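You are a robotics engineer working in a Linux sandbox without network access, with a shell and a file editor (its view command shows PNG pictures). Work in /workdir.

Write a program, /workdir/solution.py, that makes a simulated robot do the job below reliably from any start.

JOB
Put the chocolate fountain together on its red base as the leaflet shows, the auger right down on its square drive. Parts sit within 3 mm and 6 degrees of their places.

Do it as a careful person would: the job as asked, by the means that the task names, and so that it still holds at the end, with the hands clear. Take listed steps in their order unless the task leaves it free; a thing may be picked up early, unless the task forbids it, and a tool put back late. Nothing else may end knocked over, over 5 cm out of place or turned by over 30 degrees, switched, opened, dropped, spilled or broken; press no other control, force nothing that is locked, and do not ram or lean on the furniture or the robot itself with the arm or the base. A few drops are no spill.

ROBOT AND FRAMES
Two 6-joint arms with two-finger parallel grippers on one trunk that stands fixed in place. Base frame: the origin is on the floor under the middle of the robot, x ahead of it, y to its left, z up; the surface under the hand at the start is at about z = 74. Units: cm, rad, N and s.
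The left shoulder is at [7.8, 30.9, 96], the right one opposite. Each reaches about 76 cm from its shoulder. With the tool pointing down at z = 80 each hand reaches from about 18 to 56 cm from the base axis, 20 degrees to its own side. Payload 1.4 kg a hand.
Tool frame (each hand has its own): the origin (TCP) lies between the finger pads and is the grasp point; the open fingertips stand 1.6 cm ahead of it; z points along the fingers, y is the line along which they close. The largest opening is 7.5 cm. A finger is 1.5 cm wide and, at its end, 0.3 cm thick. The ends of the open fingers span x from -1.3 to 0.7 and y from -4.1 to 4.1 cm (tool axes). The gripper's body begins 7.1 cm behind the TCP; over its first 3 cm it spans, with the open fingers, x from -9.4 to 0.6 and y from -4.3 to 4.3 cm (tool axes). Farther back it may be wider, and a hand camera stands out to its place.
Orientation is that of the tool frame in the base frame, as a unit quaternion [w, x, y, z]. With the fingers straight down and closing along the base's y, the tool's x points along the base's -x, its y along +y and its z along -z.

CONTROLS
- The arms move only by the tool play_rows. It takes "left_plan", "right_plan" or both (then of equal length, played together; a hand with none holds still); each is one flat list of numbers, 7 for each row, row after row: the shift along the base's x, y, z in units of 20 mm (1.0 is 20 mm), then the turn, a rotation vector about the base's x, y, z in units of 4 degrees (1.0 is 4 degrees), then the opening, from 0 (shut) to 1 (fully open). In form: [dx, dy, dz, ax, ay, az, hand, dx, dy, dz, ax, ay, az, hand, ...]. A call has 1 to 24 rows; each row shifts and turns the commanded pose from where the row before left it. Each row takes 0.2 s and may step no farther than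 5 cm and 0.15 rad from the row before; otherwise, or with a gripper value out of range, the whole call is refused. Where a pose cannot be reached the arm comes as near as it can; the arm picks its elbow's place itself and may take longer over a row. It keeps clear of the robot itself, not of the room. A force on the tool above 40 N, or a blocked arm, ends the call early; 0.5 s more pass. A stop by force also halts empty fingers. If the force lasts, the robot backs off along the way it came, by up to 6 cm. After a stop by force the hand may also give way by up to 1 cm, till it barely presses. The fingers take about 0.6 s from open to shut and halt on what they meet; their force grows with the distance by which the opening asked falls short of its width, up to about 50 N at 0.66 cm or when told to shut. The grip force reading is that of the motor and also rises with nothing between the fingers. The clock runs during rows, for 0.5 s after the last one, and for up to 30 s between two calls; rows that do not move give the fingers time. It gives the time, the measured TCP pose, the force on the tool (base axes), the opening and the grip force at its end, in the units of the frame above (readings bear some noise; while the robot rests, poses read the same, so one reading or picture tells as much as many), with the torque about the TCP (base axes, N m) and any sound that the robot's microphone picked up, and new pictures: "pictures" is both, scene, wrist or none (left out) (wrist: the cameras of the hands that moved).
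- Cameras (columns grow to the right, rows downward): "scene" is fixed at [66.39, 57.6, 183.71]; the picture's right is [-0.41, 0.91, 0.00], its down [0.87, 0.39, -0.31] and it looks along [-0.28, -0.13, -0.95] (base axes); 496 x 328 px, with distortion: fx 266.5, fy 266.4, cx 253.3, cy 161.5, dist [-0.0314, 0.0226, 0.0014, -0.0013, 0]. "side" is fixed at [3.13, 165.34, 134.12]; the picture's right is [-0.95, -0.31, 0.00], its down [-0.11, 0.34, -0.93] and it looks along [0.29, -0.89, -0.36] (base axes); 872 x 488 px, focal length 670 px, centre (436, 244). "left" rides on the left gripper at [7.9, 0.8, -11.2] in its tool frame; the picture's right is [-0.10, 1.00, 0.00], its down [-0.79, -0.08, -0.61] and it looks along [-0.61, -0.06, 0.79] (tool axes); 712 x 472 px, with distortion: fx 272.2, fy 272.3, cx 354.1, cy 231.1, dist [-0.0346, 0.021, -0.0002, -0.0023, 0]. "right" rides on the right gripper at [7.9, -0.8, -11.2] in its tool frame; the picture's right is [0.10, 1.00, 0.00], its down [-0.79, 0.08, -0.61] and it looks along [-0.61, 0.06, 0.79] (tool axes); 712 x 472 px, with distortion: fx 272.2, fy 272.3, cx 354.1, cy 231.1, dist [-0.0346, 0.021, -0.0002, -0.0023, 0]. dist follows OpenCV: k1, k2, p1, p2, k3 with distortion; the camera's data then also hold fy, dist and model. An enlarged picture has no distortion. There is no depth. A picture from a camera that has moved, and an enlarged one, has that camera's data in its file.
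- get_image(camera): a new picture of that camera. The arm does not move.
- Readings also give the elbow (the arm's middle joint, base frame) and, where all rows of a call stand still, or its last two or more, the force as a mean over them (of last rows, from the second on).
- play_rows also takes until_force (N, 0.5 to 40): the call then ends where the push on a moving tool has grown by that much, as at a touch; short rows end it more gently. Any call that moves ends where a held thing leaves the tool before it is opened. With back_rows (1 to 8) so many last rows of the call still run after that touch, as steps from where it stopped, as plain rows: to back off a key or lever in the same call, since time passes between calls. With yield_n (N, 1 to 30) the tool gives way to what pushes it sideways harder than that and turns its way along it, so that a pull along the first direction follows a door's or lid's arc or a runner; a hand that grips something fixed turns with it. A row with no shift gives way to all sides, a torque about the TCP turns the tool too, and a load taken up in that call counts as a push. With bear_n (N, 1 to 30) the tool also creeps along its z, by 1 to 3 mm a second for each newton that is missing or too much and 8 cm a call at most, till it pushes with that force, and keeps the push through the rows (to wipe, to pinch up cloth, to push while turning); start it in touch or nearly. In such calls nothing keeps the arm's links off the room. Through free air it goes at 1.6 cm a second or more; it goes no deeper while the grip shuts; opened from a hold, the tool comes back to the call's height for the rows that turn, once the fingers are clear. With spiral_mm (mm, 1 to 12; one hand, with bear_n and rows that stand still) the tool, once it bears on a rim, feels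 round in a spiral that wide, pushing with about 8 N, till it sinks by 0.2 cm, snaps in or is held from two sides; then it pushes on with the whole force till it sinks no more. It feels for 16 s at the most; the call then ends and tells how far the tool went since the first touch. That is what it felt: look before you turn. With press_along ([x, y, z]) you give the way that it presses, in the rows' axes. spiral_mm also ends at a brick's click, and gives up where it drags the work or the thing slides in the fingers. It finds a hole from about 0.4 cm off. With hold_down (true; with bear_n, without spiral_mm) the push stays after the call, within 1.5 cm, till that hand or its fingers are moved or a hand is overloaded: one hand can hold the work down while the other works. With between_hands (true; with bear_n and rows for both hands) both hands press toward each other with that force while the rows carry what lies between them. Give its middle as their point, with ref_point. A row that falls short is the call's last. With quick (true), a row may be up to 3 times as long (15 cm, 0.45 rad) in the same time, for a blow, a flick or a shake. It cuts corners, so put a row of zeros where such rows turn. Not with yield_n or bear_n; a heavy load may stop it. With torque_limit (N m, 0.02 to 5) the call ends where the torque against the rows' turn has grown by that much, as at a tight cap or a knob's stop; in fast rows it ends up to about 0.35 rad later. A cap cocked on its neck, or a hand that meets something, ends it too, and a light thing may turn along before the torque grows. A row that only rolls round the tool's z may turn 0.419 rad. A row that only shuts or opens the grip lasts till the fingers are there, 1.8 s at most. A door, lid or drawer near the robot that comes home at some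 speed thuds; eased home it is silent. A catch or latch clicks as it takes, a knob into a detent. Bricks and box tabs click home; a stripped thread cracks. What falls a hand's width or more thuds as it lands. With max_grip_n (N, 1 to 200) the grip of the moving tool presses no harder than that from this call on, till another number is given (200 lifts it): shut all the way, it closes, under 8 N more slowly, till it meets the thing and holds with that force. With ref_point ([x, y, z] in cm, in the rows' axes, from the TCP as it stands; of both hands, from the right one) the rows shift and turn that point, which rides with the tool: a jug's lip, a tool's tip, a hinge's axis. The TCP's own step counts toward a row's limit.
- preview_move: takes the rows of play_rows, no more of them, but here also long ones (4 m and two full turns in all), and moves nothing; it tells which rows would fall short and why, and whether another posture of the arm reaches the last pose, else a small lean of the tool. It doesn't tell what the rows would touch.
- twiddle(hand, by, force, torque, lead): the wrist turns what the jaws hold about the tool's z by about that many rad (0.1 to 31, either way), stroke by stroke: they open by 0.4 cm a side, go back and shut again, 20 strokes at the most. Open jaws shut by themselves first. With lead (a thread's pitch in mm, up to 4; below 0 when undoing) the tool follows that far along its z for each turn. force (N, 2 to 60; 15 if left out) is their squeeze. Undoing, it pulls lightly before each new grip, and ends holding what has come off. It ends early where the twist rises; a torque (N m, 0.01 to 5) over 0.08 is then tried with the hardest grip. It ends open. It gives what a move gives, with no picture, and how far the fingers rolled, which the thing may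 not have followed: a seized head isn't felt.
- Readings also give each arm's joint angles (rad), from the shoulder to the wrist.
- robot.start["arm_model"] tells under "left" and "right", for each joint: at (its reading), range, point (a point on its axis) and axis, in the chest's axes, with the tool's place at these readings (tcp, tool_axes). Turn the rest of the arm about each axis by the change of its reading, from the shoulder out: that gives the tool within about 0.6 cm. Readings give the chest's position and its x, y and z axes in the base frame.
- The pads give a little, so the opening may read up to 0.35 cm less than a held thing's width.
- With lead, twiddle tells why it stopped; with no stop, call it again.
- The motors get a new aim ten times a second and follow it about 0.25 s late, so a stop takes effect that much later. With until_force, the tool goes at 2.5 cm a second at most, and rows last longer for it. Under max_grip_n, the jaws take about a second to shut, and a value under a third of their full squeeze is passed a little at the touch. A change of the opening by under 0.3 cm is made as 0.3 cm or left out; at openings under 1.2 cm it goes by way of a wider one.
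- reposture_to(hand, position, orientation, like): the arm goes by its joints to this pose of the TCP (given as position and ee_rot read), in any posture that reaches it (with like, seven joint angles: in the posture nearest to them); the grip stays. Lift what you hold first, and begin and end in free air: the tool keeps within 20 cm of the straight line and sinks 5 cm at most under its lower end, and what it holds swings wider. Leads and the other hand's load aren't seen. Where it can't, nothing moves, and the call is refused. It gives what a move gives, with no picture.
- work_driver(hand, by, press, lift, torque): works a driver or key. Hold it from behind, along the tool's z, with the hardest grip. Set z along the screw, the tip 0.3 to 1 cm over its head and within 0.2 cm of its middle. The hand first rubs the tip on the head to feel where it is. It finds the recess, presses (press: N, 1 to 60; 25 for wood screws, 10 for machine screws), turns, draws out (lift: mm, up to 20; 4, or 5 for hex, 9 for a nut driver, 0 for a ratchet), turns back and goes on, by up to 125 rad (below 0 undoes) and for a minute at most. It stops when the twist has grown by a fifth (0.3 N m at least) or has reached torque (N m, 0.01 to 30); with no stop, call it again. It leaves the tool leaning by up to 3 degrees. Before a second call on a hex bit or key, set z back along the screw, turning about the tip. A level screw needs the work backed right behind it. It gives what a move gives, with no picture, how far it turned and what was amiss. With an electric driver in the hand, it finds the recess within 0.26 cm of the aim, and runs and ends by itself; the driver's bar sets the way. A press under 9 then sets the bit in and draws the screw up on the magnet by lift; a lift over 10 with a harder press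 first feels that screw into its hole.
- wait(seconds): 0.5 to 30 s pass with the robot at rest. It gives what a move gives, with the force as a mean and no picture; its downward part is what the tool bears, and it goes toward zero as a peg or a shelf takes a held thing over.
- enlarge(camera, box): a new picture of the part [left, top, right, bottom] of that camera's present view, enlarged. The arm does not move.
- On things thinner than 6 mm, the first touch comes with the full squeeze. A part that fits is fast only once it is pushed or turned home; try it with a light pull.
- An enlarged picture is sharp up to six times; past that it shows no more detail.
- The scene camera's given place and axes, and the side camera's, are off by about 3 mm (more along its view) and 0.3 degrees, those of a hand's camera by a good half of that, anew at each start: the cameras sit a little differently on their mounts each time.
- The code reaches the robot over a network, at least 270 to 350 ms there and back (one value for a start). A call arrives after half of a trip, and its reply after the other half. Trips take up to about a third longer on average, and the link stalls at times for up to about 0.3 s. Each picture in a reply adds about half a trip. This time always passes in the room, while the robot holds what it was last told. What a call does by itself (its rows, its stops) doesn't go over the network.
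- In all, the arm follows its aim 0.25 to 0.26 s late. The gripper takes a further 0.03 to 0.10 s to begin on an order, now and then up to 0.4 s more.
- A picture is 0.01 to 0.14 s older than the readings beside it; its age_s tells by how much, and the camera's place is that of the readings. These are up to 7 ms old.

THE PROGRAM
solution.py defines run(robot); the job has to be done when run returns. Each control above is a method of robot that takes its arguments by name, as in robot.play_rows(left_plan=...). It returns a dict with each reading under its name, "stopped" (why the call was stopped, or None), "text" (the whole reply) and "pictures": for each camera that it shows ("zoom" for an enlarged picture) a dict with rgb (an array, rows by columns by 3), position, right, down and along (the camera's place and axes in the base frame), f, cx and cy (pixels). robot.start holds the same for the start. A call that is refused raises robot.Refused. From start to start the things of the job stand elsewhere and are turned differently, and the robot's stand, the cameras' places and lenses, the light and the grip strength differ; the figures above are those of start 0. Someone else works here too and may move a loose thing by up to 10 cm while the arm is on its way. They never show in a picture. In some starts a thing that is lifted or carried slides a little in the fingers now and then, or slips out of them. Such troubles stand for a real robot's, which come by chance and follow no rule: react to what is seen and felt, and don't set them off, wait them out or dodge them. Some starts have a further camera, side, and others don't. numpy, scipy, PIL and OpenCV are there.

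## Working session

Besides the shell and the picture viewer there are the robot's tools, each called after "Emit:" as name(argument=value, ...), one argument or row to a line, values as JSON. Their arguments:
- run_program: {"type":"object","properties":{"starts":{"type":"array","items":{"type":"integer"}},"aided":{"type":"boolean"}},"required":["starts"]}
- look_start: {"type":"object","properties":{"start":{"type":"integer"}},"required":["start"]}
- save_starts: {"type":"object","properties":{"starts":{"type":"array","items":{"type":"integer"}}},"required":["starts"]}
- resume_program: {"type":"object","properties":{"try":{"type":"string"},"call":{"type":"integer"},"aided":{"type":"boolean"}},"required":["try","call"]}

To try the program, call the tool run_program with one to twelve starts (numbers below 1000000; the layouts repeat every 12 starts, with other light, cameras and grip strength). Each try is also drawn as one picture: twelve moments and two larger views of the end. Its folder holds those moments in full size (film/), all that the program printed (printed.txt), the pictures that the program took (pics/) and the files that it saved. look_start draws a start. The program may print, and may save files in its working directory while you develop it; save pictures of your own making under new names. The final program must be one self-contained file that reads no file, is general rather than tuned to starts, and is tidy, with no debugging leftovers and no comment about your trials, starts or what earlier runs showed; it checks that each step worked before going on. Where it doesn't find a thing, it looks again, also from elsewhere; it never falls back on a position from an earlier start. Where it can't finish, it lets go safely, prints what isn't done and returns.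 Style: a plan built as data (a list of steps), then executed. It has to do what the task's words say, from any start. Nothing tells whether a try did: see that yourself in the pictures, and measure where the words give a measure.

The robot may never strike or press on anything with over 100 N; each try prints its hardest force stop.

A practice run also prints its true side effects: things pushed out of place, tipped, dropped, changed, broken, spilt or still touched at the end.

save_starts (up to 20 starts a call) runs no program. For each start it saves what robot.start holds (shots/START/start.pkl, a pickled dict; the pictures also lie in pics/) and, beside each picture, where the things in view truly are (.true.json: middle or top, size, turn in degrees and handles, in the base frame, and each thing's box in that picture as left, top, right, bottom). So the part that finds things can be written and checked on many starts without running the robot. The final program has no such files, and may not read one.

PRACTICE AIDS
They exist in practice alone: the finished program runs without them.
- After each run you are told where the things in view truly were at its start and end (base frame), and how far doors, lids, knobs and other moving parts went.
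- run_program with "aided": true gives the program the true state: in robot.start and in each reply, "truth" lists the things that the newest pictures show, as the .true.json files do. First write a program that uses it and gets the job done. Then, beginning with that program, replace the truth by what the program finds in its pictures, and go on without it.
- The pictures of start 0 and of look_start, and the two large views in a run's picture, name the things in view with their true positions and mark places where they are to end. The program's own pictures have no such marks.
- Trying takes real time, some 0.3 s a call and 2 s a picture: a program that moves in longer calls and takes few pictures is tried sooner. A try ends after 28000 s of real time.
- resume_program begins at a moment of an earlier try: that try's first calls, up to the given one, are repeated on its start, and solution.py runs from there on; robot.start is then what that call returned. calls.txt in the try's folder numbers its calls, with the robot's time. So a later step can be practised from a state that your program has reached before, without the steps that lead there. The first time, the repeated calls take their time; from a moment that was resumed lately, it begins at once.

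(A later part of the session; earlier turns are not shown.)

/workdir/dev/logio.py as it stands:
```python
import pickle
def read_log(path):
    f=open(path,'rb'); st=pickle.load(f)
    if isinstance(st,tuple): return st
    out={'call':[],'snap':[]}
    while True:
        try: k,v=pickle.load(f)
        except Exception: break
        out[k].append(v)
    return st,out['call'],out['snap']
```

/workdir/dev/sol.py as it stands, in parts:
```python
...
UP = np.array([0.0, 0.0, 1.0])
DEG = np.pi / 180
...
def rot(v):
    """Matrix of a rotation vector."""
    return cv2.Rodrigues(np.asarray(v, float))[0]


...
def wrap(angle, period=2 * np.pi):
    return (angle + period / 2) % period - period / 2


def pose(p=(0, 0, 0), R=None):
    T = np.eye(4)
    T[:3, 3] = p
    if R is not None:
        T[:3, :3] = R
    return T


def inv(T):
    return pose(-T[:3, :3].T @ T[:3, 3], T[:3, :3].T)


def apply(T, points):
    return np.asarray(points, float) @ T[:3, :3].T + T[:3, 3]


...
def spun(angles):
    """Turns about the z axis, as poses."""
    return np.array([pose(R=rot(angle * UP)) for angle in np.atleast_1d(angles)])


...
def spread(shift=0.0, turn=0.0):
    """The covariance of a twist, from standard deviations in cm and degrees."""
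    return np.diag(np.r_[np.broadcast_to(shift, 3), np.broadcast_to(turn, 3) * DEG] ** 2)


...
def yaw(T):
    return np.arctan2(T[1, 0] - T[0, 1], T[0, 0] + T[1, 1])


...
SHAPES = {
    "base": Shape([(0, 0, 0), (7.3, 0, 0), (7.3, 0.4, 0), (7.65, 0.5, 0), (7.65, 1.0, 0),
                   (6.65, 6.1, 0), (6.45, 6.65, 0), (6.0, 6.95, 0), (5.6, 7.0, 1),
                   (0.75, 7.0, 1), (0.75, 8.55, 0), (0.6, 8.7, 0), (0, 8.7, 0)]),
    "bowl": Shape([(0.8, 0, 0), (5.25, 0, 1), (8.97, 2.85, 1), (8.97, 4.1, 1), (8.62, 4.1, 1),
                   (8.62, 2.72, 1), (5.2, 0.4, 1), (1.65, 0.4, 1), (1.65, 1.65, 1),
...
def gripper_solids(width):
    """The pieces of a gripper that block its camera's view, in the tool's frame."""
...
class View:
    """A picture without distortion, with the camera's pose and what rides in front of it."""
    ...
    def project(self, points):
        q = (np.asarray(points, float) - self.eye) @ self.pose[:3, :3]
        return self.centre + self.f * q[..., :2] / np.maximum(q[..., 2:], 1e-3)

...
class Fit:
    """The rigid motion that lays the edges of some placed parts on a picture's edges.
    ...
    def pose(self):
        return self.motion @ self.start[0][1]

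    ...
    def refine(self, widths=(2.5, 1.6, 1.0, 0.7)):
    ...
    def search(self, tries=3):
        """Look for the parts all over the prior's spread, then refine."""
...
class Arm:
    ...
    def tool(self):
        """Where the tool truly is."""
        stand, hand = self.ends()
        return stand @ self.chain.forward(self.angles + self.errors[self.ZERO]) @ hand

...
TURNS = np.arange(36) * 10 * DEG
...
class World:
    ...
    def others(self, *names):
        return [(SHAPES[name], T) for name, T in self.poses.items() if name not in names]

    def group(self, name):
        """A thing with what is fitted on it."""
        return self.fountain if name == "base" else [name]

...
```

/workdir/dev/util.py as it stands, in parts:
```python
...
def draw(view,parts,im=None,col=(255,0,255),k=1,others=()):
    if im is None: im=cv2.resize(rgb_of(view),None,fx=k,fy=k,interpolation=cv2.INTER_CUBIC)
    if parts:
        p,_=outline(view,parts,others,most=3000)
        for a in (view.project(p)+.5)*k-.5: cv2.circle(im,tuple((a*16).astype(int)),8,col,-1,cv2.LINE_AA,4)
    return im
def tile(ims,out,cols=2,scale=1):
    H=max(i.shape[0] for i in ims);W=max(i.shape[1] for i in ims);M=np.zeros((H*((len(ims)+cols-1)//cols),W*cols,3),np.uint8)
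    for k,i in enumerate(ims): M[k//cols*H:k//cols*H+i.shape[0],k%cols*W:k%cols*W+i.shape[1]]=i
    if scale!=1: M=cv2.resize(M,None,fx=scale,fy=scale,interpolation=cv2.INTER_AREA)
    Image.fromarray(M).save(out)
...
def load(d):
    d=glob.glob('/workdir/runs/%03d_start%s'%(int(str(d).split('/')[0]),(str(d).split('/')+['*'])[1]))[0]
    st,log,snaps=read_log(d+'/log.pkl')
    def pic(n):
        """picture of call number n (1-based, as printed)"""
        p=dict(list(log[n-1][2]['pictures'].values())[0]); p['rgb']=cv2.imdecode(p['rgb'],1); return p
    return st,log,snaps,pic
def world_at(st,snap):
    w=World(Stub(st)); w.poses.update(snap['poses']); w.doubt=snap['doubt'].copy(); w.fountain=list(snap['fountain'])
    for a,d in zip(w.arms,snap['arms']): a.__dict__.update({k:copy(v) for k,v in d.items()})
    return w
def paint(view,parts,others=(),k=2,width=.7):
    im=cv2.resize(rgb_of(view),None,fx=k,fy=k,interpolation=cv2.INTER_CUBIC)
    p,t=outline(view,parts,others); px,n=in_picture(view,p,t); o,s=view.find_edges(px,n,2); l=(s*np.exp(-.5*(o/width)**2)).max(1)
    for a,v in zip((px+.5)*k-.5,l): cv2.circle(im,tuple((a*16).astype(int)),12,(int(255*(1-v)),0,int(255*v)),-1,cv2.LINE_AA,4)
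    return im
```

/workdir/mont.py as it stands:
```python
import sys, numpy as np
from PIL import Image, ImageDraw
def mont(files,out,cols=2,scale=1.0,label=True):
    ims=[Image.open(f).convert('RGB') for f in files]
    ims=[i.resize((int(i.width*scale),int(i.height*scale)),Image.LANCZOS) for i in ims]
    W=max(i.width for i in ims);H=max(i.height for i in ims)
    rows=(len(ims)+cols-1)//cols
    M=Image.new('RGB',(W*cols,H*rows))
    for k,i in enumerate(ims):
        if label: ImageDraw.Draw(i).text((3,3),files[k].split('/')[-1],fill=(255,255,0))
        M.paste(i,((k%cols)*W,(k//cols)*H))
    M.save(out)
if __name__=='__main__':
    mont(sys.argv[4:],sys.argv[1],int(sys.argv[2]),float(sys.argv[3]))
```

```bash
cd /workdir; python3 - <<'E'
import re,glob,numpy as np
for f in sorted(glob.glob('runs/016_start*/printed.txt')):
    o=[];cur=None
    for l in open(f):
        m=re.match(r'thread \d+ t=\d+ (\w)\w+ (\w+)\s+([\d.]+)',l)
        if m: cur=[m.group(1)+':'+m.group(2)[:3],float(m.group(3)),0,0]; o.append(cur)
        m=re.search(r'carry \d+ z([\d.]+) miss \[(.*)\]',l)
        if m and cur:
            z=float(m.group(1))
            if abs(z-cur[1]-.7)<.06: cur[2]+=1
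            if abs(z-cur[1]+.6)<.06: cur[3]+=1
        if l.startswith(('home','inspect')): pass
        if l.startswith('take'): cur=None
    print(f[5:17],' '.join(f"{a}{'^' if g>25 else ''} {n}/{k}" for a,g,n,k in o if n>1 or k>1))
E
grep -h " drive " runs/016_start*/printed.txt | grep -v look | cut -c1-100; sed -n '/^seat 89/,/^park 170/p' runs/016_start8/printed.txt | grep -E "held|\*" | cut -c1-150 | head -40
```

```text
016_start0/p l:bow 2/1
016_start1/p l:bow 2/1
016_start10/ l:bow 3/1 l:aug 2/1 l:tow^ 2/1 r:lar 3/2 l:mid 5/3 l:cro 2/1
016_start11/ l:bow 2/1 l:aug 3/2 l:tow^ 2/1
016_start2/p l:bow 2/1
016_start3/p l:bow 2/1 l:aug 9/8 l:tow^ 2/1 r:lar 5/2 r:mid 2/2
016_start4/p l:bow 2/1 l:tow^ 2/1 l:sma^ 2/2 l:cro 2/1
016_start5/p l:bow 2/1 l:mid 2/1
016_start6/p l:bow 3/1 l:aug 2/1 l:tow^ 2/1 r:sma 4/1
016_start7/p l:bow 2/1
016_start8/p l:bow 3/1 l:aug 9/9 r:lar 2/2
016_start9/p l:bow 2/1
   drive 0.7 7.0 [-0.04 -0.02  0.09 -0.    0.   -0.05]
   drive 0.75 87.8 [-0.05 -0.01  0.11  0.    0.01 -0.04]
   drive 0.75 44.1 [-0.08  0.04  0.07 -0.    0.    0.07]
   drive 0.76 48.9 [-0.14  0.01  0.09  0.    0.   -0.02]
   drive 0.76 48.0 [-0.08  0.04  0.11 -0.    0.   -0.03]
   drive 0.74 43.3 [-0.07  0.06  0.08 -0.    0.    0.06]
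   drive 0.77 3.4 [-0.06 -0.04  0.12 -0.    0.    0.06]
   drive 0.76 43.5 [-0.1   0.06  0.1  -0.    0.    0.06]
   drive 0.69 39.8 [-0.13  0.07  0.09  0.    0.01 -0.  ]
   drive 0.61 26.6 [-0.08  0.05  0.12  0.    0.01 -0.06]
   drive 0.72 46.4 [-0.06  0.02  0.07 -0.    0.   -0.06]
   drive 0.73 4.8 [-0.07 -0.04  0.13 -0.    0.   -0.09]
      held auger off seat [-7.31, 6.96, 4.61] moved [0.02, 0.04, 0.02] 1.0deg err[-0.1, 0.42, 0.1] tilt 0.3/0 yaw 34 | 
      held auger off seat [-0.18, 0.02, 3.08] moved [-0.0, 0.02, 0.01] 1.1deg err[-0.19, 0.51, 0.18] tilt 0.0/0 yaw 32 | 
        carry 98 z9.39 miss [0, 0, 5] *
      held auger off seat [-0.04, -0.0, 1.07] moved [-0.0, 0.01, 0.0] 0.8deg err[-0.21, 0.49, 0.17] tilt 0.3/1 yaw 31 | 
      held auger off seat [0.18, 0.01, 2.7] moved [-0.01, 0.01, 0.0] 1.0deg err[-0.2, 0.5, 0.19] tilt 0.3/1 yaw 30 | 
        carry 106 z9.39 miss [0, 1, 4] *
      held auger off seat [-0.04, 0.03, 1.08] moved [-0.01, 0.03, 0.01] 0.2deg err[-0.2, 0.54, 0.17] tilt 0.2/0 yaw 30 | 
      held auger off seat [0.15, -0.01, 2.71] moved [0.0, -0.01, -0.01] 0.7deg err[-0.28, 0.49, 0.2] tilt 0.1/0 yaw 30 | 
        carry 114 z9.39 miss [0, 0, 5] *
      held auger off seat [-0.04, 0.02, 1.07] moved [-0.0, 0.01, -0.0] 0.3deg err[-0.19, 0.53, 0.16] tilt 0.2/0 yaw 29 | 
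      held auger off seat [-0.03, -0.15, 2.46] moved [0.0, 0.0, -0.01] 0.8deg err[-0.25, 0.52, 0.15] tilt 0.1/0 yaw 28 | 
        carry 122 z9.39 miss [-1, 0, 4] *
      held auger off seat [-0.06, 0.0, 1.05] moved [-0.01, -0.01, -0.0] 0.4deg err[-0.22, 0.49, 0.14] tilt 0.1/0 yaw 28 | 
      held auger off seat [-0.16, -0.06, 2.81] moved [0.01, 0.03, 0.0] 0.5deg err[-0.19, 0.49, 0.2] tilt 0.3/0 yaw 27 | 
        carry 130 z9.39 miss [-1, 1, 5] *
      held auger off seat [-0.05, 0.02, 1.09] moved [-0.01, -0.01, -0.0] 0.3deg err[-0.22, 0.52, 0.18] tilt 0.2/0 yaw 27 | 
      held auger off seat [-0.02, 0.07, 2.77] moved [0.0, -0.0, -0.0] 0.4deg err[-0.24, 0.55, 0.17] tilt 0.2/0 yaw 27 | 
        carry 138 z9.39 miss [0, 0, 5] *
      held auger off seat [-0.03, 0.01, 1.09] moved [-0.0, -0.01, -0.0] 0.2deg err[-0.2, 0.44, 0.18] tilt 0.4/0 yaw 27 | 
      held auger off seat [-0.13, -0.04, 2.67] moved [-0.01, -0.03, -0.01] 0.3deg err[-0.31, 0.48, 0.16] tilt 0.5/0 yaw 26 | 
        carry 146 z9.39 miss [-1, -1, 3] *
      held auger off seat [-0.06, -0.04, 0.96] moved [-0.01, 0.0, -0.0] 0.1deg err[-0.23, 0.45, 0.15] tilt 0.2/0 yaw 26 | 
      held auger off seat [0.07, 0.26, 2.93] moved [0.02, 0.04, 0.0] 0.8deg err[-0.22, 0.44, 0.12] tilt 0.8/1 yaw 25 | 
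        carry 154 z9.39 miss [0, 0, 5] *
      held auger off seat [-0.04, 0.03, 1.1] moved [-0.0, 0.0, 0.0] 0.4deg err[-0.22, 0.53, 0.19] tilt 0.3/0 yaw 25 | 
      held auger off seat [-0.05, -0.17, 2.84] moved [0.01, -0.03, -0.02] 0.1deg err[-0.24, 0.44, 0.13] tilt 0.5/0 yaw 25 | 
        carry 162 z9.39 miss [0, -1, 0] *
      held auger off seat [-0.05, -0.0, 0.62] moved [-0.02, 0.01, 0.0] 0.1deg err[-0.28, 0.47, 0.21] tilt 0.1/0 yaw 25 | 
        carry 164 z8.99 miss [-1, 0, 0] *
        carry 165 z8.59 miss [0, 0, 3] *
      held auger off seat [-0.02, -0.03, 0.14] moved [-0.06, 0.01, -0.01] 0.7deg err[-0.24, 0.45, 0.13] tilt 0.1/0 yaw 25 | 
```

```bash
cd /workdir/dev; cat > an29.py <<'E'
from util import *
PITCH=2.1
for run in sys.argv[1:]:
    st,log,snaps,pic=load(run); k=0
    for (n,side,sn),(n2,_,sn2) in zip(snaps,snaps[1:]):
        w=world_at(st,sn); a=[x for x in w.arms if x.side==side][0]
        if a.load!='auger': continue
        k+=1
        if k>4: break
        a.hold=[x for x in sn2['arms'] if x['side']==side][0]['hold']
        v=View(pic(n+1)); v.pose=a.tool@a.mount; v.riders=[(s,inv(a.mount)) for s in gripper_solids(a.width)]
        tr=[t for t in log[n][2]['truth'] if 'auger' in t['name']]
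        T=a.held; out=[]
        turns=np.arange(-60,61,10)
        for d in turns:
            f=Fit(v,[(SHAPES['auger'],T@pose(PITCH*d/360*UP,rot(d*DEG*UP)))],spread(.05,[.5,.5,3]),w.others()).refine((1.6,1.0,.7))
            out.append(f.support)
        print(run,n+1,'true turn',round(-wrap(yaw(T)-tr[0]['yaw']*DEG)/DEG) if tr else None,'best',turns[np.argmax(out)],np.array(out))
E
python3 an29.py 16/8 16/3 16/7 16/10 16/9
```

```text
16/8 89 true turn -35 best -60 [0.66 0.66 0.64 0.64 0.64 0.64 0.62 0.62 0.62 0.62 0.61 0.6  0.6 ]
16/8 91 true turn -34 best -50 [0.63 0.65 0.61 0.63 0.62 0.62 0.6  0.59 0.6  0.6  0.58 0.59 0.6 ]
16/8 94 true turn -32 best -40 [0.64 0.64 0.65 0.64 0.63 0.62 0.6  0.6  0.6  0.6  0.59 0.59 0.58]
16/8 99 true turn -31 best -60 [0.63 0.63 0.62 0.62 0.61 0.61 0.59 0.59 0.58 0.59 0.57 0.57 0.57]
16/3 131 true turn -30 best 10 [0.66 0.65 0.66 0.66 0.66 0.67 0.66 0.68 0.67 0.65 0.65 0.63 0.62]
16/3 133 true turn -29 best 40 [0.58 0.59 0.6  0.59 0.6  0.61 0.61 0.61 0.61 0.59 0.62 0.58 0.59]
16/3 136 true turn -30 best 10 [0.61 0.6  0.63 0.63 0.63 0.64 0.64 0.64 0.63 0.62 0.63 0.6  0.6 ]
16/3 141 true turn -30 best -10 [0.6  0.6  0.61 0.61 0.61 0.63 0.61 0.63 0.61 0.61 0.62 0.61 0.59]
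16/7 114 true turn 1 best 0 [0.48 0.48 0.5  0.52 0.53 0.58 0.59 0.57 0.54 0.54 0.54 0.55 0.53]
16/7 116 true turn 1 best 0 [0.44 0.44 0.46 0.48 0.49 0.55 0.57 0.54 0.5  0.51 0.51 0.5  0.49]
16/7 119 true turn 2 best 0 [0.46 0.44 0.46 0.49 0.5  0.55 0.55 0.54 0.51 0.52 0.51 0.5  0.49]
16/7 124 true turn 1 best 0 [0.44 0.46 0.47 0.46 0.51 0.54 0.56 0.53 0.51 0.51 0.52 0.5  0.52]
16/10 96 true turn -1 best 0 [0.61 0.62 0.61 0.63 0.64 0.65 0.67 0.65 0.62 0.61 0.6  0.6  0.59]
16/10 98 true turn -2 best 0 [0.6  0.6  0.6  0.61 0.61 0.63 0.64 0.63 0.6  0.6  0.59 0.57 0.57]
16/10 101 true turn -3 best 0 [0.58 0.59 0.58 0.59 0.61 0.61 0.64 0.63 0.61 0.58 0.58 0.58 0.57]
16/10 107 true turn -2 best 0 [0.6  0.59 0.61 0.61 0.64 0.62 0.66 0.64 0.61 0.6  0.59 0.59 0.59]
16/9 85 true turn 1 best 10 [0.56 0.55 0.57 0.57 0.6  0.69 0.7  0.7  0.6  0.59 0.59 0.6  0.61]
16/9 87 true turn 1 best -10 [0.57 0.57 0.58 0.59 0.58 0.68 0.68 0.66 0.59 0.58 0.56 0.57 0.59]
16/9 90 true turn 0 best 0 [0.57 0.56 0.6  0.6  0.61 0.67 0.69 0.67 0.61 0.58 0.6  0.57 0.58]
16/9 95 true turn 0 best 0 [0.6  0.59 0.6  0.61 0.62 0.67 0.68 0.67 0.6  0.6  0.6  0.58 0.6 ]
```

```bash
cd /workdir/dev; cat > an30.py <<'E'
from util import *
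PITCH=2.1; ims=[]
for run,N,dd in (('16/8',91,-34),('16/3',133,-29),('16/9',87,0)):
    st,log,snaps,pic=load(run)
    for (n,side,sn),(n2,_,sn2) in zip(snaps,snaps[1:]):
        if n+1!=N: continue
        w=world_at(st,sn); a=[x for x in w.arms if x.side==side][0]
        a.hold=[x for x in sn2['arms'] if x['side']==side][0]['hold']
        v=View(pic(n+1)); v.pose=a.tool@a.mount; v.riders=[(s,inv(a.mount)) for s in gripper_solids(a.width)]
        T=a.held; c=(v.project(apply(T,6*UP))*4).astype(int)
        crop=lambda im: im[max(c[1]-330,0):c[1]+620,c[0]-120:c[0]+120]
        ims.append(crop(draw(v,[],k=4)))
        for d in (0,dd)[:1+(dd!=0)]:
            f=Fit(v,[(SHAPES['auger'],T@pose(PITCH*d/360*UP,rot(d*DEG*UP)))],spread(.05,[.5,.5,3]),w.others()).refine((1.6,1.0,.7))
            ims.append(crop(paint(v,f.parts,k=4)))
tile(ims,'/tmp/a.png',8)
E
python3 an30.py
```

```text
(no output)
```

View /tmp/a.png

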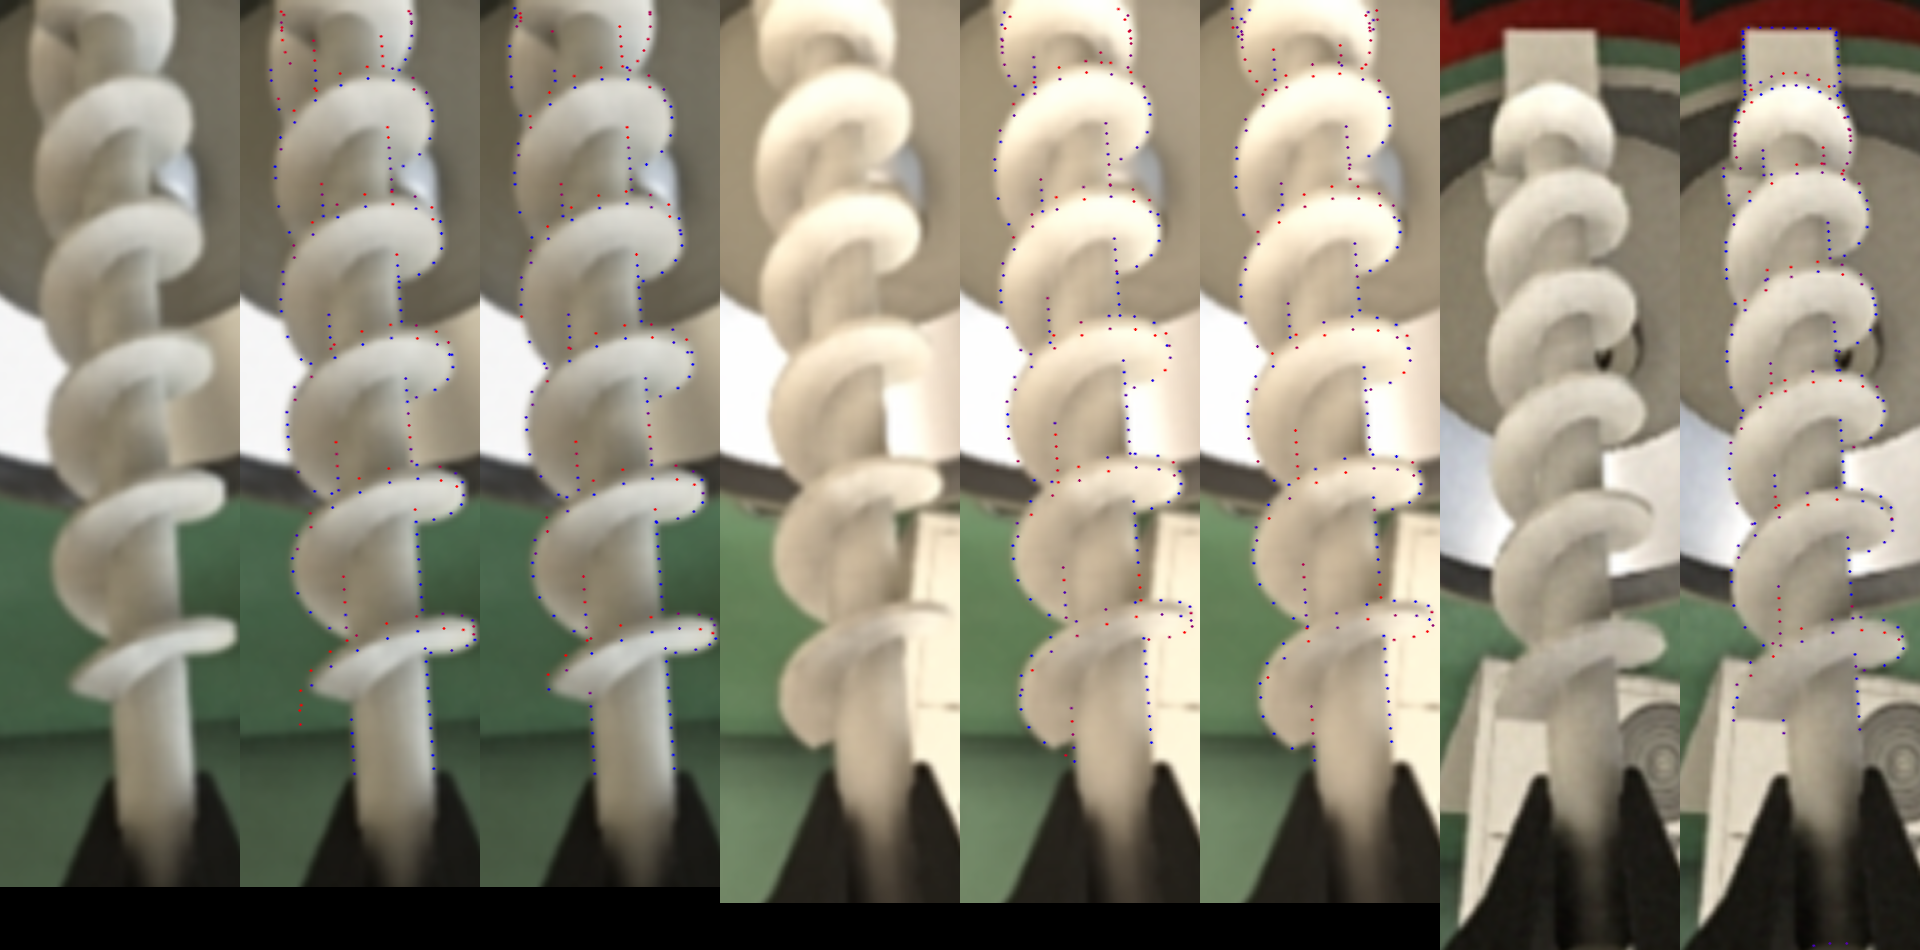

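```bash
cd /workdir; grep -h "^take.*auger" runs/016_start*/printed.txt | cut -c1-60; python3 mont.py /tmp/a.png 3 0.6 runs/016_start8/look0091.jpg runs/016_start3/look0133.jpg runs/016_start9/look0087.jpg
```

```text
take 77 t=128 auger left t32 c0.6 touch(-0.2, 0, 0.5)
take 54 t=96 auger left t32 c0.5 touch(-0.2, 0, 0.5)
take 83 t=137 auger left t40 c1.0 touch(-0.2, 0, 0.5)
take 92 t=161 auger left t40 c1.2 touch(-0.2, 0, 0.5)
take 76 t=134 auger left t32 c0.6 touch(-0.2, 0, 0.5)
take 119 t=205 auger left t40 c1.0 touch(-0.2, 0, 0.5)
take 54 t=94 auger left t32 c0.8 touch(-0.2, 0, 0.5)
take 55 t=96 auger left t32 c0.8 touch(-0.2, 0, 0.5)
take 84 t=136 auger left t32 c0.8 touch(-0.2, 0, 0.5)
take 103 t=175 auger left t32 c0.9 touch(-0.2, 0, 0.5)
take 78 t=131 auger left t40 c1.2 touch(-0.2, 0, 0.5)
take 73 t=127 auger left t32 c0.5 touch(-0.2, 0, 0.5)
```

View /tmp/a.png

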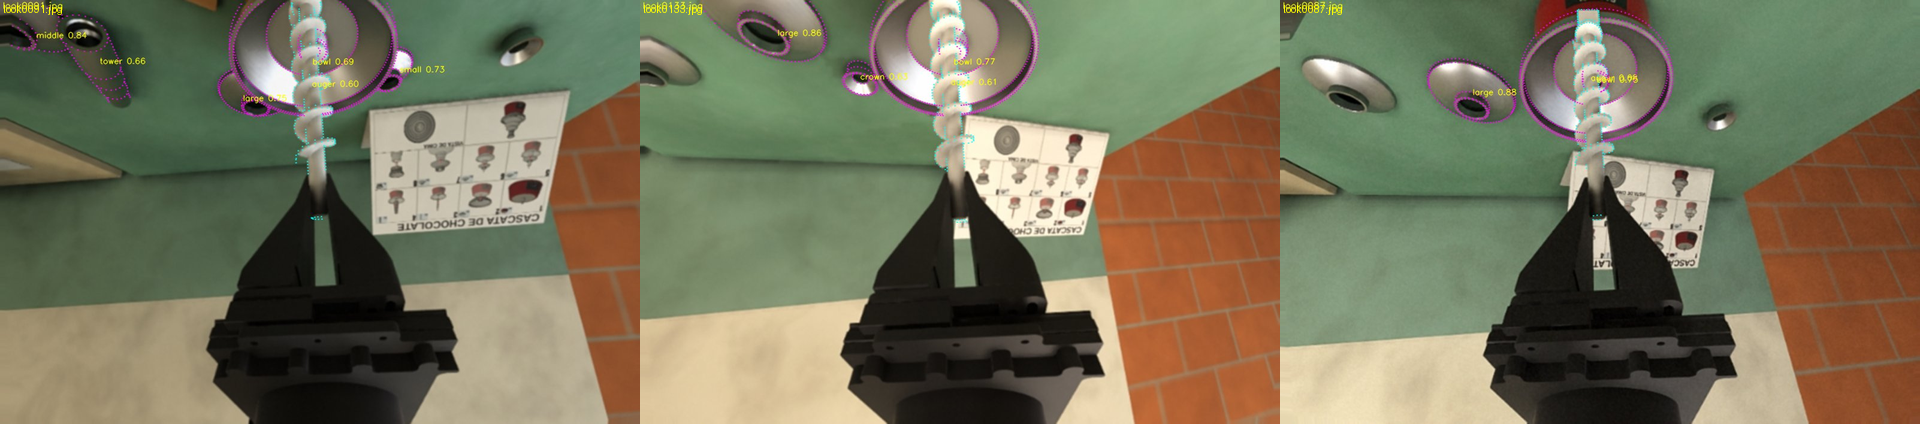

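```bash
cd /workdir/dev; cat > an31.py <<'E'
from util import *
import re
for s in range(12):
    run=f'16/{s}'; st,log,snaps,pic=load(run)
    txt=open(f'/workdir/runs/016_start{s}/printed.txt').read()
    N=int(re.search(r'take (\d+) t=\d+ auger',txt).group(1))
    i=[k for k,x in enumerate(snaps) if x[0]>=N][0]
    for j in (i,i+1):
        n,side,_=snaps[j]; w=world_at(st,snaps[j+1][2]); a=[x for x in w.arms if x.side==side][0]
        if 'auger' not in w.poses: continue
        a0=[x for x in snaps[j][2]['arms'] if x['side']==side][0]; a.q,a.slack,a.width=a0['q'],a0['slack'],a0['width']
        v=View(pic(n+1)); v.pose=a.tool@a.mount; v.riders=[(x,inv(a.mount)) for x in gripper_solids(a.width)]
        tr=[t for t in st['truth'] if 'auger' in t['name']] or [t for t in log[n][2]['truth'] if 'auger' in t['name']]
        T=w.poses['auger']; t=time.time()
        fits=[Fit(v,[(SHAPES['auger'],T@turn)],spread([.3,.3,.15],[.3,.3,8]),w.others('auger')).search() for turn in spun(TURNS[::2])]
        fits.sort(key=lambda f:-f.merit)
        e=lambda P: round(wrap(yaw(P)-tr[0]['yaw']*DEG)/DEG)
        print(run,n+1,'ekf',e(T),round(T[2,3],2),[(e(f.pose),round(f.merit,2)) for f in fits[:5]],round(fits[0].pose[2,3],2),f'{time.time()-t:.1f}s')
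E
python3 an31.py | sed 's/np.float64//g'
```

```text
16/0 80 ekf 6 74.98 [(-8, (0.73)), (6, (0.72)), (21, (0.72)), (-19, (0.71)), (-92, (0.67))] 75.03 1.3s
16/0 82 ekf 4 74.96 [(1, (0.67)), (-7, (0.64)), (6, (0.64)), (41, (0.62)), (-21, (0.62))] 74.96 1.5s
16/1 57 ekf 2 74.95 [(18, (0.75)), (5, (0.75)), (-10, (0.75)), (37, (0.74)), (-21, (0.73))] 74.93 1.3s
16/1 59 ekf 2 74.95 [(2, (0.68)), (-9, (0.68)), (8, (0.67)), (-14, (0.64)), (62, (0.63))] 74.95 1.5s
16/2 79 ekf 0 75.05 [(0, (0.75)), (16, (0.74)), (36, (0.73)), (-33, (0.72)), (-12, (0.72))] 75.05 1.3s
16/2 81 ekf 0 75.03 [(-1, (0.68)), (1, (0.66)), (-17, (0.64)), (33, (0.62)), (-24, (0.61))] 75.02 1.5s
16/3 122 ekf 45 74.76 [(26, (0.75)), (12, (0.73)), (0, (0.73)), (45, (0.72)), (62, (0.7))] 74.81 1.1s
16/3 124 ekf 39 74.9 [(2, (0.71)), (-35, (0.69)), (15, (0.69)), (-23, (0.68)), (-72, (0.65))] 75.0 1.4s
16/4 57 ekf 11 74.93 [(9, (0.84)), (-1, (0.82)), (22, (0.82)), (-16, (0.8)), (40, (0.78))] 74.91 1.3s
16/4 59 ekf 11 74.9 [(4, (0.8)), (-2, (0.8)), (26, (0.79)), (-10, (0.75)), (43, (0.75))] 74.9 1.4s
16/5 58 ekf 2 75.0 [(5, (0.74)), (-9, (0.73)), (17, (0.71)), (34, (0.7)), (-31, (0.69))] 74.98 1.2s
16/5 60 ekf 2 75.0 [(1, (0.66)), (6, (0.65)), (-12, (0.65)), (-70, (0.62)), (-34, (0.62))] 75.0 1.5s
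16/6 87 ekf 2 75.03 [(19, (0.69)), (3, (0.68)), (-12, (0.67)), (-34, (0.65)), (36, (0.64))] 75.02 1.3s
16/6 89 ekf 2 75.05 [(3, (0.6)), (-6, (0.58)), (6, (0.58)), (-56, (0.53)), (46, (0.53))] 75.04 1.6s
16/7 106 ekf -1 75.14 [(-2, (0.7)), (13, (0.68)), (-18, (0.68)), (-29, (0.66)), (-49, (0.63))] 75.19 1.3s
16/7 108 ekf -1 75.11 [(-1, (0.6)), (-14, (0.59)), (0, (0.59)), (-21, (0.56)), (-45, (0.55))] 75.09 1.5s
16/8 81 ekf 35 75.05 [(4, (0.79)), (13, (0.75)), (28, (0.75)), (-7, (0.74)), (-15, (0.71))] 75.04 1.1s
16/8 83 ekf 35 75.05 [(10, (0.69)), (-1, (0.68)), (-20, (0.67)), (-40, (0.66)), (-51, (0.64))] 75.05 1.3s
16/9 76 ekf -9 75.01 [(10, (0.76)), (23, (0.76)), (2, (0.76)), (-7, (0.76)), (49, (0.74))] 74.98 1.3s
16/9 78 ekf -3 75.0 [(-1, (0.72)), (1, (0.7)), (-2, (0.69)), (28, (0.66)), (-25, (0.63))] 74.98 1.6s
16/10 86 ekf 1 74.98 [(6, (0.77)), (-2, (0.77)), (15, (0.75)), (32, (0.73)), (-13, (0.72))] 74.98 1.2s
16/10 88 ekf 2 75.0 [(15, (0.7)), (6, (0.7)), (-2, (0.66)), (-30, (0.66)), (37, (0.66))] 75.0 1.5s
16/11 95 ekf 8 75.05 [(11, (0.71)), (-1, (0.71)), (22, (0.69)), (-19, (0.66)), (37, (0.66))] 75.03 1.2s
16/11 97 ekf 7 75.05 [(8, (0.72)), (19, (0.7)), (4, (0.7)), (-22, (0.68)), (35, (0.66))] 75.06 1.3s
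```

```bash
cd /workdir && wc -l src/*.py dev/hook.py && cat src/a_geometry.py src/b_shapes.py
```

```text
   97 src/a_geometry.py
  194 src/b_shapes.py
  291 src/c_vision.py
   77 src/d_chain.py
   34 src/d_plan.py
  213 src/e_arm.py
  223 src/f_planner.py
  250 src/g_world.py
  282 src/h_skills.py
   83 src/z_run.py
   97 dev/hook.py
 1841 total
from collections import namedtuple
from copy import copy
from functools import cached_property, partial
from itertools import product

import cv2
import numpy as np
from scipy.sparse.csgraph import dijkstra
from scipy.spatial import ConvexHull
from scipy.spatial.transform import Rotation

UP = np.array([0.0, 0.0, 1.0])
DEG = np.pi / 180
TABLE = 74.0


# ---------------------------------------------------------------- geometry

def unit(v):
    return v / np.maximum(np.linalg.norm(v, axis=-1, keepdims=True), 1e-12)


def rot(v):
    """Matrix of a rotation vector."""
    return cv2.Rodrigues(np.asarray(v, float))[0]


def rotvec(R):
    return Rotation.from_matrix(R).as_rotvec()


def swing(a, b):
    """The smallest rotation that takes direction a to direction b."""
    axis = np.cross(a, b)
    return rot(unit(axis) * np.arctan2(np.linalg.norm(axis), a @ b))


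def wrap(angle, period=2 * np.pi):
    return (angle + period / 2) % period - period / 2


def pose(p=(0, 0, 0), R=None):
    T = np.eye(4)
    T[:3, 3] = p
    if R is not None:
        T[:3, :3] = R
    return T


def inv(T):
    return pose(-T[:3, :3].T @ T[:3, 3], T[:3, :3].T)


def apply(T, points):
    return np.asarray(points, float) @ T[:3, :3].T + T[:3, 3]


def about(point, R):
    """The motion that turns by R about a point."""
    return pose(point - R @ point, R)


def shifted(T, by):
    T = np.array(T)
    T[..., :3, 3] += by
    return T


def spun(angles):
    """Turns about the z axis, as poses."""
    return np.array([pose(R=rot(angle * UP)) for angle in np.atleast_1d(angles)])


def twisted(twist, point):
    """The motion of a twist (a shift and a rotation vector) about a point."""
    return shifted(about(point, rot(twist[3:])), twist[:3])


def lever(point, pivot):
    """The matrix that restates a twist about a point as one about a pivot."""
    L = np.eye(6)
    L[:3, 3:] = np.cross(np.eye(3), pivot - point).T
    return L


def spread(shift=0.0, turn=0.0):
    """The covariance of a twist, from standard deviations in cm and degrees."""
    return np.diag(np.r_[np.broadcast_to(shift, 3), np.broadcast_to(turn, 3) * DEG] ** 2)


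def lean(T):
    """Angle between the z axis of a pose and the vertical."""
    return np.arccos(np.clip(T[2, 2], -1, 1))


def yaw(T):
    return np.arctan2(T[1, 0] - T[0, 1], T[0, 0] + T[1, 1])


# ------------------------------------------------------------------ shapes

class Shape:
    """A turned part: a closed profile of (radius, height, shows an edge)."""

    def __init__(self, profile):
        table = np.array(profile, float)
        self.r, self.z, self.crease = table[:, 0], table[:, 1], table[:, 2] > 0
        self.dr, self.dz = np.roll(self.r, -1) - self.r, np.roll(self.z, -1) - self.z
        self.radius, self.height = self.r.max(), self.z.max()

    def edges(self, eye, step):
        """Points and tangents of the rings and outlines that an eye might see."""
        points, tangents = [], []
        for r, z in zip(self.r[self.crease], self.z[self.crease]):
            a = np.linspace(0, 2 * np.pi, max(12, int(2 * np.pi * r / step)), endpoint=False)
            points.append(np.c_[r * np.cos(a), r * np.sin(a), np.full(len(a), z)])
            tangents.append(np.c_[-np.sin(a), np.cos(a), 0 * a])
        off_axis, bearing = max(np.hypot(eye[0], eye[1]), 1e-6), np.arctan2(eye[1], eye[0])
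        for r, z, dr, dz in zip(self.r, self.z, self.dr, self.dz):
            cosine = (dz * r - dr * (z - eye[2])) / (dz * off_axis) if dz > 0 else 2
            count = int(round(np.hypot(dr, dz) / step))
            if abs(cosine) < 1 and count:
                share = (np.arange(count)[:, None] + 0.5) / count
                for a in bearing + np.array([-1, 1]) * np.arccos(cosine):
                    line = np.array([dr * np.cos(a), dr * np.sin(a), dz])
                    points.append([r * np.cos(a), r * np.sin(a), z] + share * line)
                    tangents.append(np.tile(unit(line), (count, 1)))
        return np.vstack(points), np.vstack(tangents)

    def hides(self, eye, points):
        """Which points the part covers, as seen from the eye."""
        hidden = np.zeros(len(points), bool)
        way = unit(eye - points)
        reach = np.linalg.norm(eye - points, axis=1)
        middle = np.array([0, 0, self.height / 2]) - points
        along = np.clip((middle * way).sum(1), 0, reach)
        near = (np.linalg.norm(middle - along[:, None] * way, axis=1)
                < np.hypot(self.radius, self.height / 2) + 0.1)
        q, d, reach = points[near], way[near], reach[near, None]
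        dd, qd, qq = ((u[:, :2] * v[:, :2]).sum(1)[:, None] for u, v in ((d, d), (q, d), (q, q)))
        level = self.dz * self.r - self.dr * self.z
        u, v = level + self.dr * q[:, 2:], self.dr * d[:, 2:]
        a, b, c = self.dz ** 2 * dd - v * v, self.dz ** 2 * qd - u * v, self.dz ** 2 * qq - u * u
        a = np.where(abs(a) < 1e-12, 1e-12, a)
        square = b * b - a * c
        root = np.sqrt(np.maximum(square, 0))
        for t in ((-b - root) / a, (-b + root) / a):
            r, z = np.sqrt(np.maximum(dd * t * t + 2 * qd * t + qq, 0)), q[:, 2:] + t * d[:, 2:]
            share = (((r - self.r) * self.dr + (z - self.z) * self.dz)
                     / (self.dr ** 2 + self.dz ** 2))
            hidden[near] |= ((square > -1e-9) & (t > 0.06) & (t < reach) & (share >= 0)
                             & (share <= 1)
                             & (abs(self.dz * r - self.dr * z - level) < 1e-3)).any(1)
        return hidden

    def distance(self, points):
        r = np.hypot(points[:, :1], points[:, 1:2]) - self.r
        z = points[:, 2:] - self.z
        share = np.clip((r * self.dr + z * self.dz) / (self.dr ** 2 + self.dz ** 2), 0, 1)
        return np.hypot(r - share * self.dr, z - share * self.dz).min(1)


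class Solid:
    """A convex body, given by its corners."""

    def __init__(self, corners):
        self.planes = ConvexHull(corners).equations + [0, 0, 0, 0.02]

    def hides(self, eye, points):
        start = self.planes[:, :3] @ eye + self.planes[:, 3]
        slope = (points - eye) @ self.planes[:, :3].T
        share = -start / np.where(abs(slope) < 1e-9, 1e-9, slope)
        enter = np.where(slope < 0, share, 0).max(1)
        leave = np.where(slope >= 0, share, 1).min(1)
        return np.maximum(enter, 0) < np.minimum(leave, 1)

    def distance(self, points):
        return (points @ self.planes[:, :3].T + self.planes[:, 3]).max(1)


class Post(Solid):
    """A post with four sides, through levels of (half length, half width, height)."""

    def __init__(self, levels):
        rings = np.array([[(x, y, z), (-x, y, z), (-x, -y, z), (x, -y, z)] for x, y, z in levels])
        super().__init__(rings.reshape(-1, 3))
        self.lines = [*zip(rings.reshape(-1, 3), np.roll(rings, 1, 1).reshape(-1, 3)),
                      *zip(rings[:-1].reshape(-1, 3), rings[1:].reshape(-1, 3))]
        self.radius, self.height = np.hypot(*rings[0, 0, :2]), rings[-1, 0, 2]

    def edges(self, eye, step):
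        points, tangents = [], []
        for a, b in self.lines:
            count = int(round(np.linalg.norm(b - a) / step))
            points.append(a + (np.arange(count)[:, None] + 0.5) / max(count, 1) * (b - a))
            tangents.append(np.tile(unit(b - a), (count, 1)))
        return np.vstack(points), np.vstack(tangents)


class Flight:
    """The winding blade of a screw."""

    def __init__(self, radius, bottom, pitch, turns, thickness):
        self.radius, self.bottom, self.pitch = radius, bottom, pitch
        self.turns, self.thickness = turns, thickness
        self.height = bottom + pitch * turns

    def edges(self, eye, step):
        turn = np.linspace(0, self.turns, int(2 * np.pi * self.radius * self.turns / step / 2))
        a = 2 * np.pi * turn
        rim = np.c_[self.radius * np.cos(a), self.radius * np.sin(a),
                    self.bottom + self.pitch * turn]
        way = unit(np.c_[-rim[:, 1], rim[:, 0], np.full(len(a), self.pitch / 2 / np.pi)])
        return (np.vstack([rim + self.thickness / 2 * UP, rim - self.thickness / 2 * UP]),
                np.vstack([way, way]))

    def hides(self, eye, points):
        q = points[:, None] + unit(eye - points)[:, None] * np.arange(0.08, 4, 0.12)[:, None]
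        rise = (q[..., 2] - self.bottom) / self.pitch
        off = wrap(rise - np.arctan2(q[..., 1], q[..., 0]) / (2 * np.pi), 1)
        return ((np.hypot(q[..., 0], q[..., 1]) < self.radius - 0.02)
                & (abs(off) * self.pitch < 0.42 * self.thickness)
                & (rise - off > 0) & (rise - off < self.turns)).any(1)


class Balls:
    """Some balls that stand for an arm."""

    def __init__(self, centres, radii):
        self.centres, self.radii = centres, radii

    def hides(self, eye, points):
        way, out = unit(points - eye), self.centres - eye
        along = way @ out.T
        return (((out ** 2).sum(1) - along ** 2 < self.radii ** 2) & (along > 0)
                & (along < np.linalg.norm(points - eye, axis=1)[:, None])).any(1)


class Group:
    """Several shapes as one."""

    def __init__(self, *pieces):
        self.pieces = pieces
        self.radius = max(piece.radius for piece in pieces)
        self.height = max(piece.height for piece in pieces)

    def edges(self, eye, step):
        return [np.vstack(both) for both in zip(*(p.edges(eye, step) for p in self.pieces))]

    def hides(self, eye, points):
        return np.any([piece.hides(eye, points) for piece in self.pieces], 0)


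def tier(rim, collar, bulge):
    return Shape([(rim - 0.3, 0, 0), (rim, 0, 1), (rim - 0.2, 0.5, 1),
                  ((rim + collar) / 2, bulge, 0), (collar, 2.0, 1), (collar, 3.2, 1),
                  (collar - 0.3, 3.2, 1), (collar - 0.3, 1.7, 0)])


SHAPES = {
    "base": Shape([(0, 0, 0), (7.3, 0, 0), (7.3, 0.4, 0), (7.65, 0.5, 0), (7.65, 1.0, 0),
                   (6.65, 6.1, 0), (6.45, 6.65, 0), (6.0, 6.95, 0), (5.6, 7.0, 1),
                   (0.75, 7.0, 1), (0.75, 8.55, 0), (0.6, 8.7, 0), (0, 8.7, 0)]),
    "bowl": Shape([(0.8, 0, 0), (5.25, 0, 1), (8.97, 2.85, 1), (8.97, 4.1, 1), (8.62, 4.1, 1),
                   (8.62, 2.72, 1), (5.2, 0.4, 1), (1.65, 0.4, 1), (1.65, 1.65, 1),
                   (1.5, 1.8, 1), (0.8, 1.8, 1)]),
    "tower": Shape([(1.85, 0, 0), (2.4, 0, 1), (2.4, 5.6, 1), (2.15, 5.7, 0), (2.15, 8.75, 1),
                    (1.9, 8.85, 0), (1.9, 11.8, 1), (1.65, 11.9, 0), (1.65, 15.3, 0),
                    (1.58, 15.4, 1), (1.44, 15.4, 1), (1.44, 1.8, 0), (1.75, 1.6, 0)]),
    "large": tier(6.7, 2.55, 1.6),
    "middle": tier(5.5, 2.3, 1.37),
    "small": tier(4.3, 2.05, 1.2),
    "crown": Shape([(1.75, 0, 0), (2.05, 0, 1), (2.05, 1.1, 1), (2.7, 2.7, 1), (2.45, 2.7, 1),
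                    (1.25, 1.5, 1), (1.25, 1.1, 0), (1.75, 1.1, 0)]),
    "auger": Group(Post([(0.8, 0.8, 0), (0.8, 0.8, 1.45)]),
                   Shape([(0, 1.45, 0), (1.0, 1.45, 1), (1.0, 1.75, 1), (0.52, 1.75, 0),
                          (0.52, 16.3, 0), (0.44, 16.4, 1), (0, 16.4, 0)]),
                   Flight(1.2, 2.4, 2.1, 5, 0.2)),
    "drive": Post([(0.4, 0.4, 0.05), (0.4, 0.4, 1.0), (0.16, 0.16, 1.48)]),
    "board": Post([(9.93, 3.43, 0.95), (9.93, 3.43, 1.0)]),
}

# The room that each thing takes up; the base's includes its knob, wherever that points.
BULK = {
    **SHAPES,
    "base": Shape([(0, 0, 0), (7.7, 0, 0), (9.2, 2, 0), (9.2, 4.6, 0), (6.2, 7, 0), (0.75, 7, 0),
                   (0.75, 8.7, 0), (0, 8.7, 0)]),
    "auger": Shape([(0, 0, 0), (1.2, 0, 0), (1.2, 13, 0), (0.52, 13, 0), (0.52, 16.4, 0),
                    (0, 16.4, 0)]),
    "board": Post([(10, 3.5, 0), (10, 3.5, 1.0), (7, 1.8, 2.6)]),
}
```

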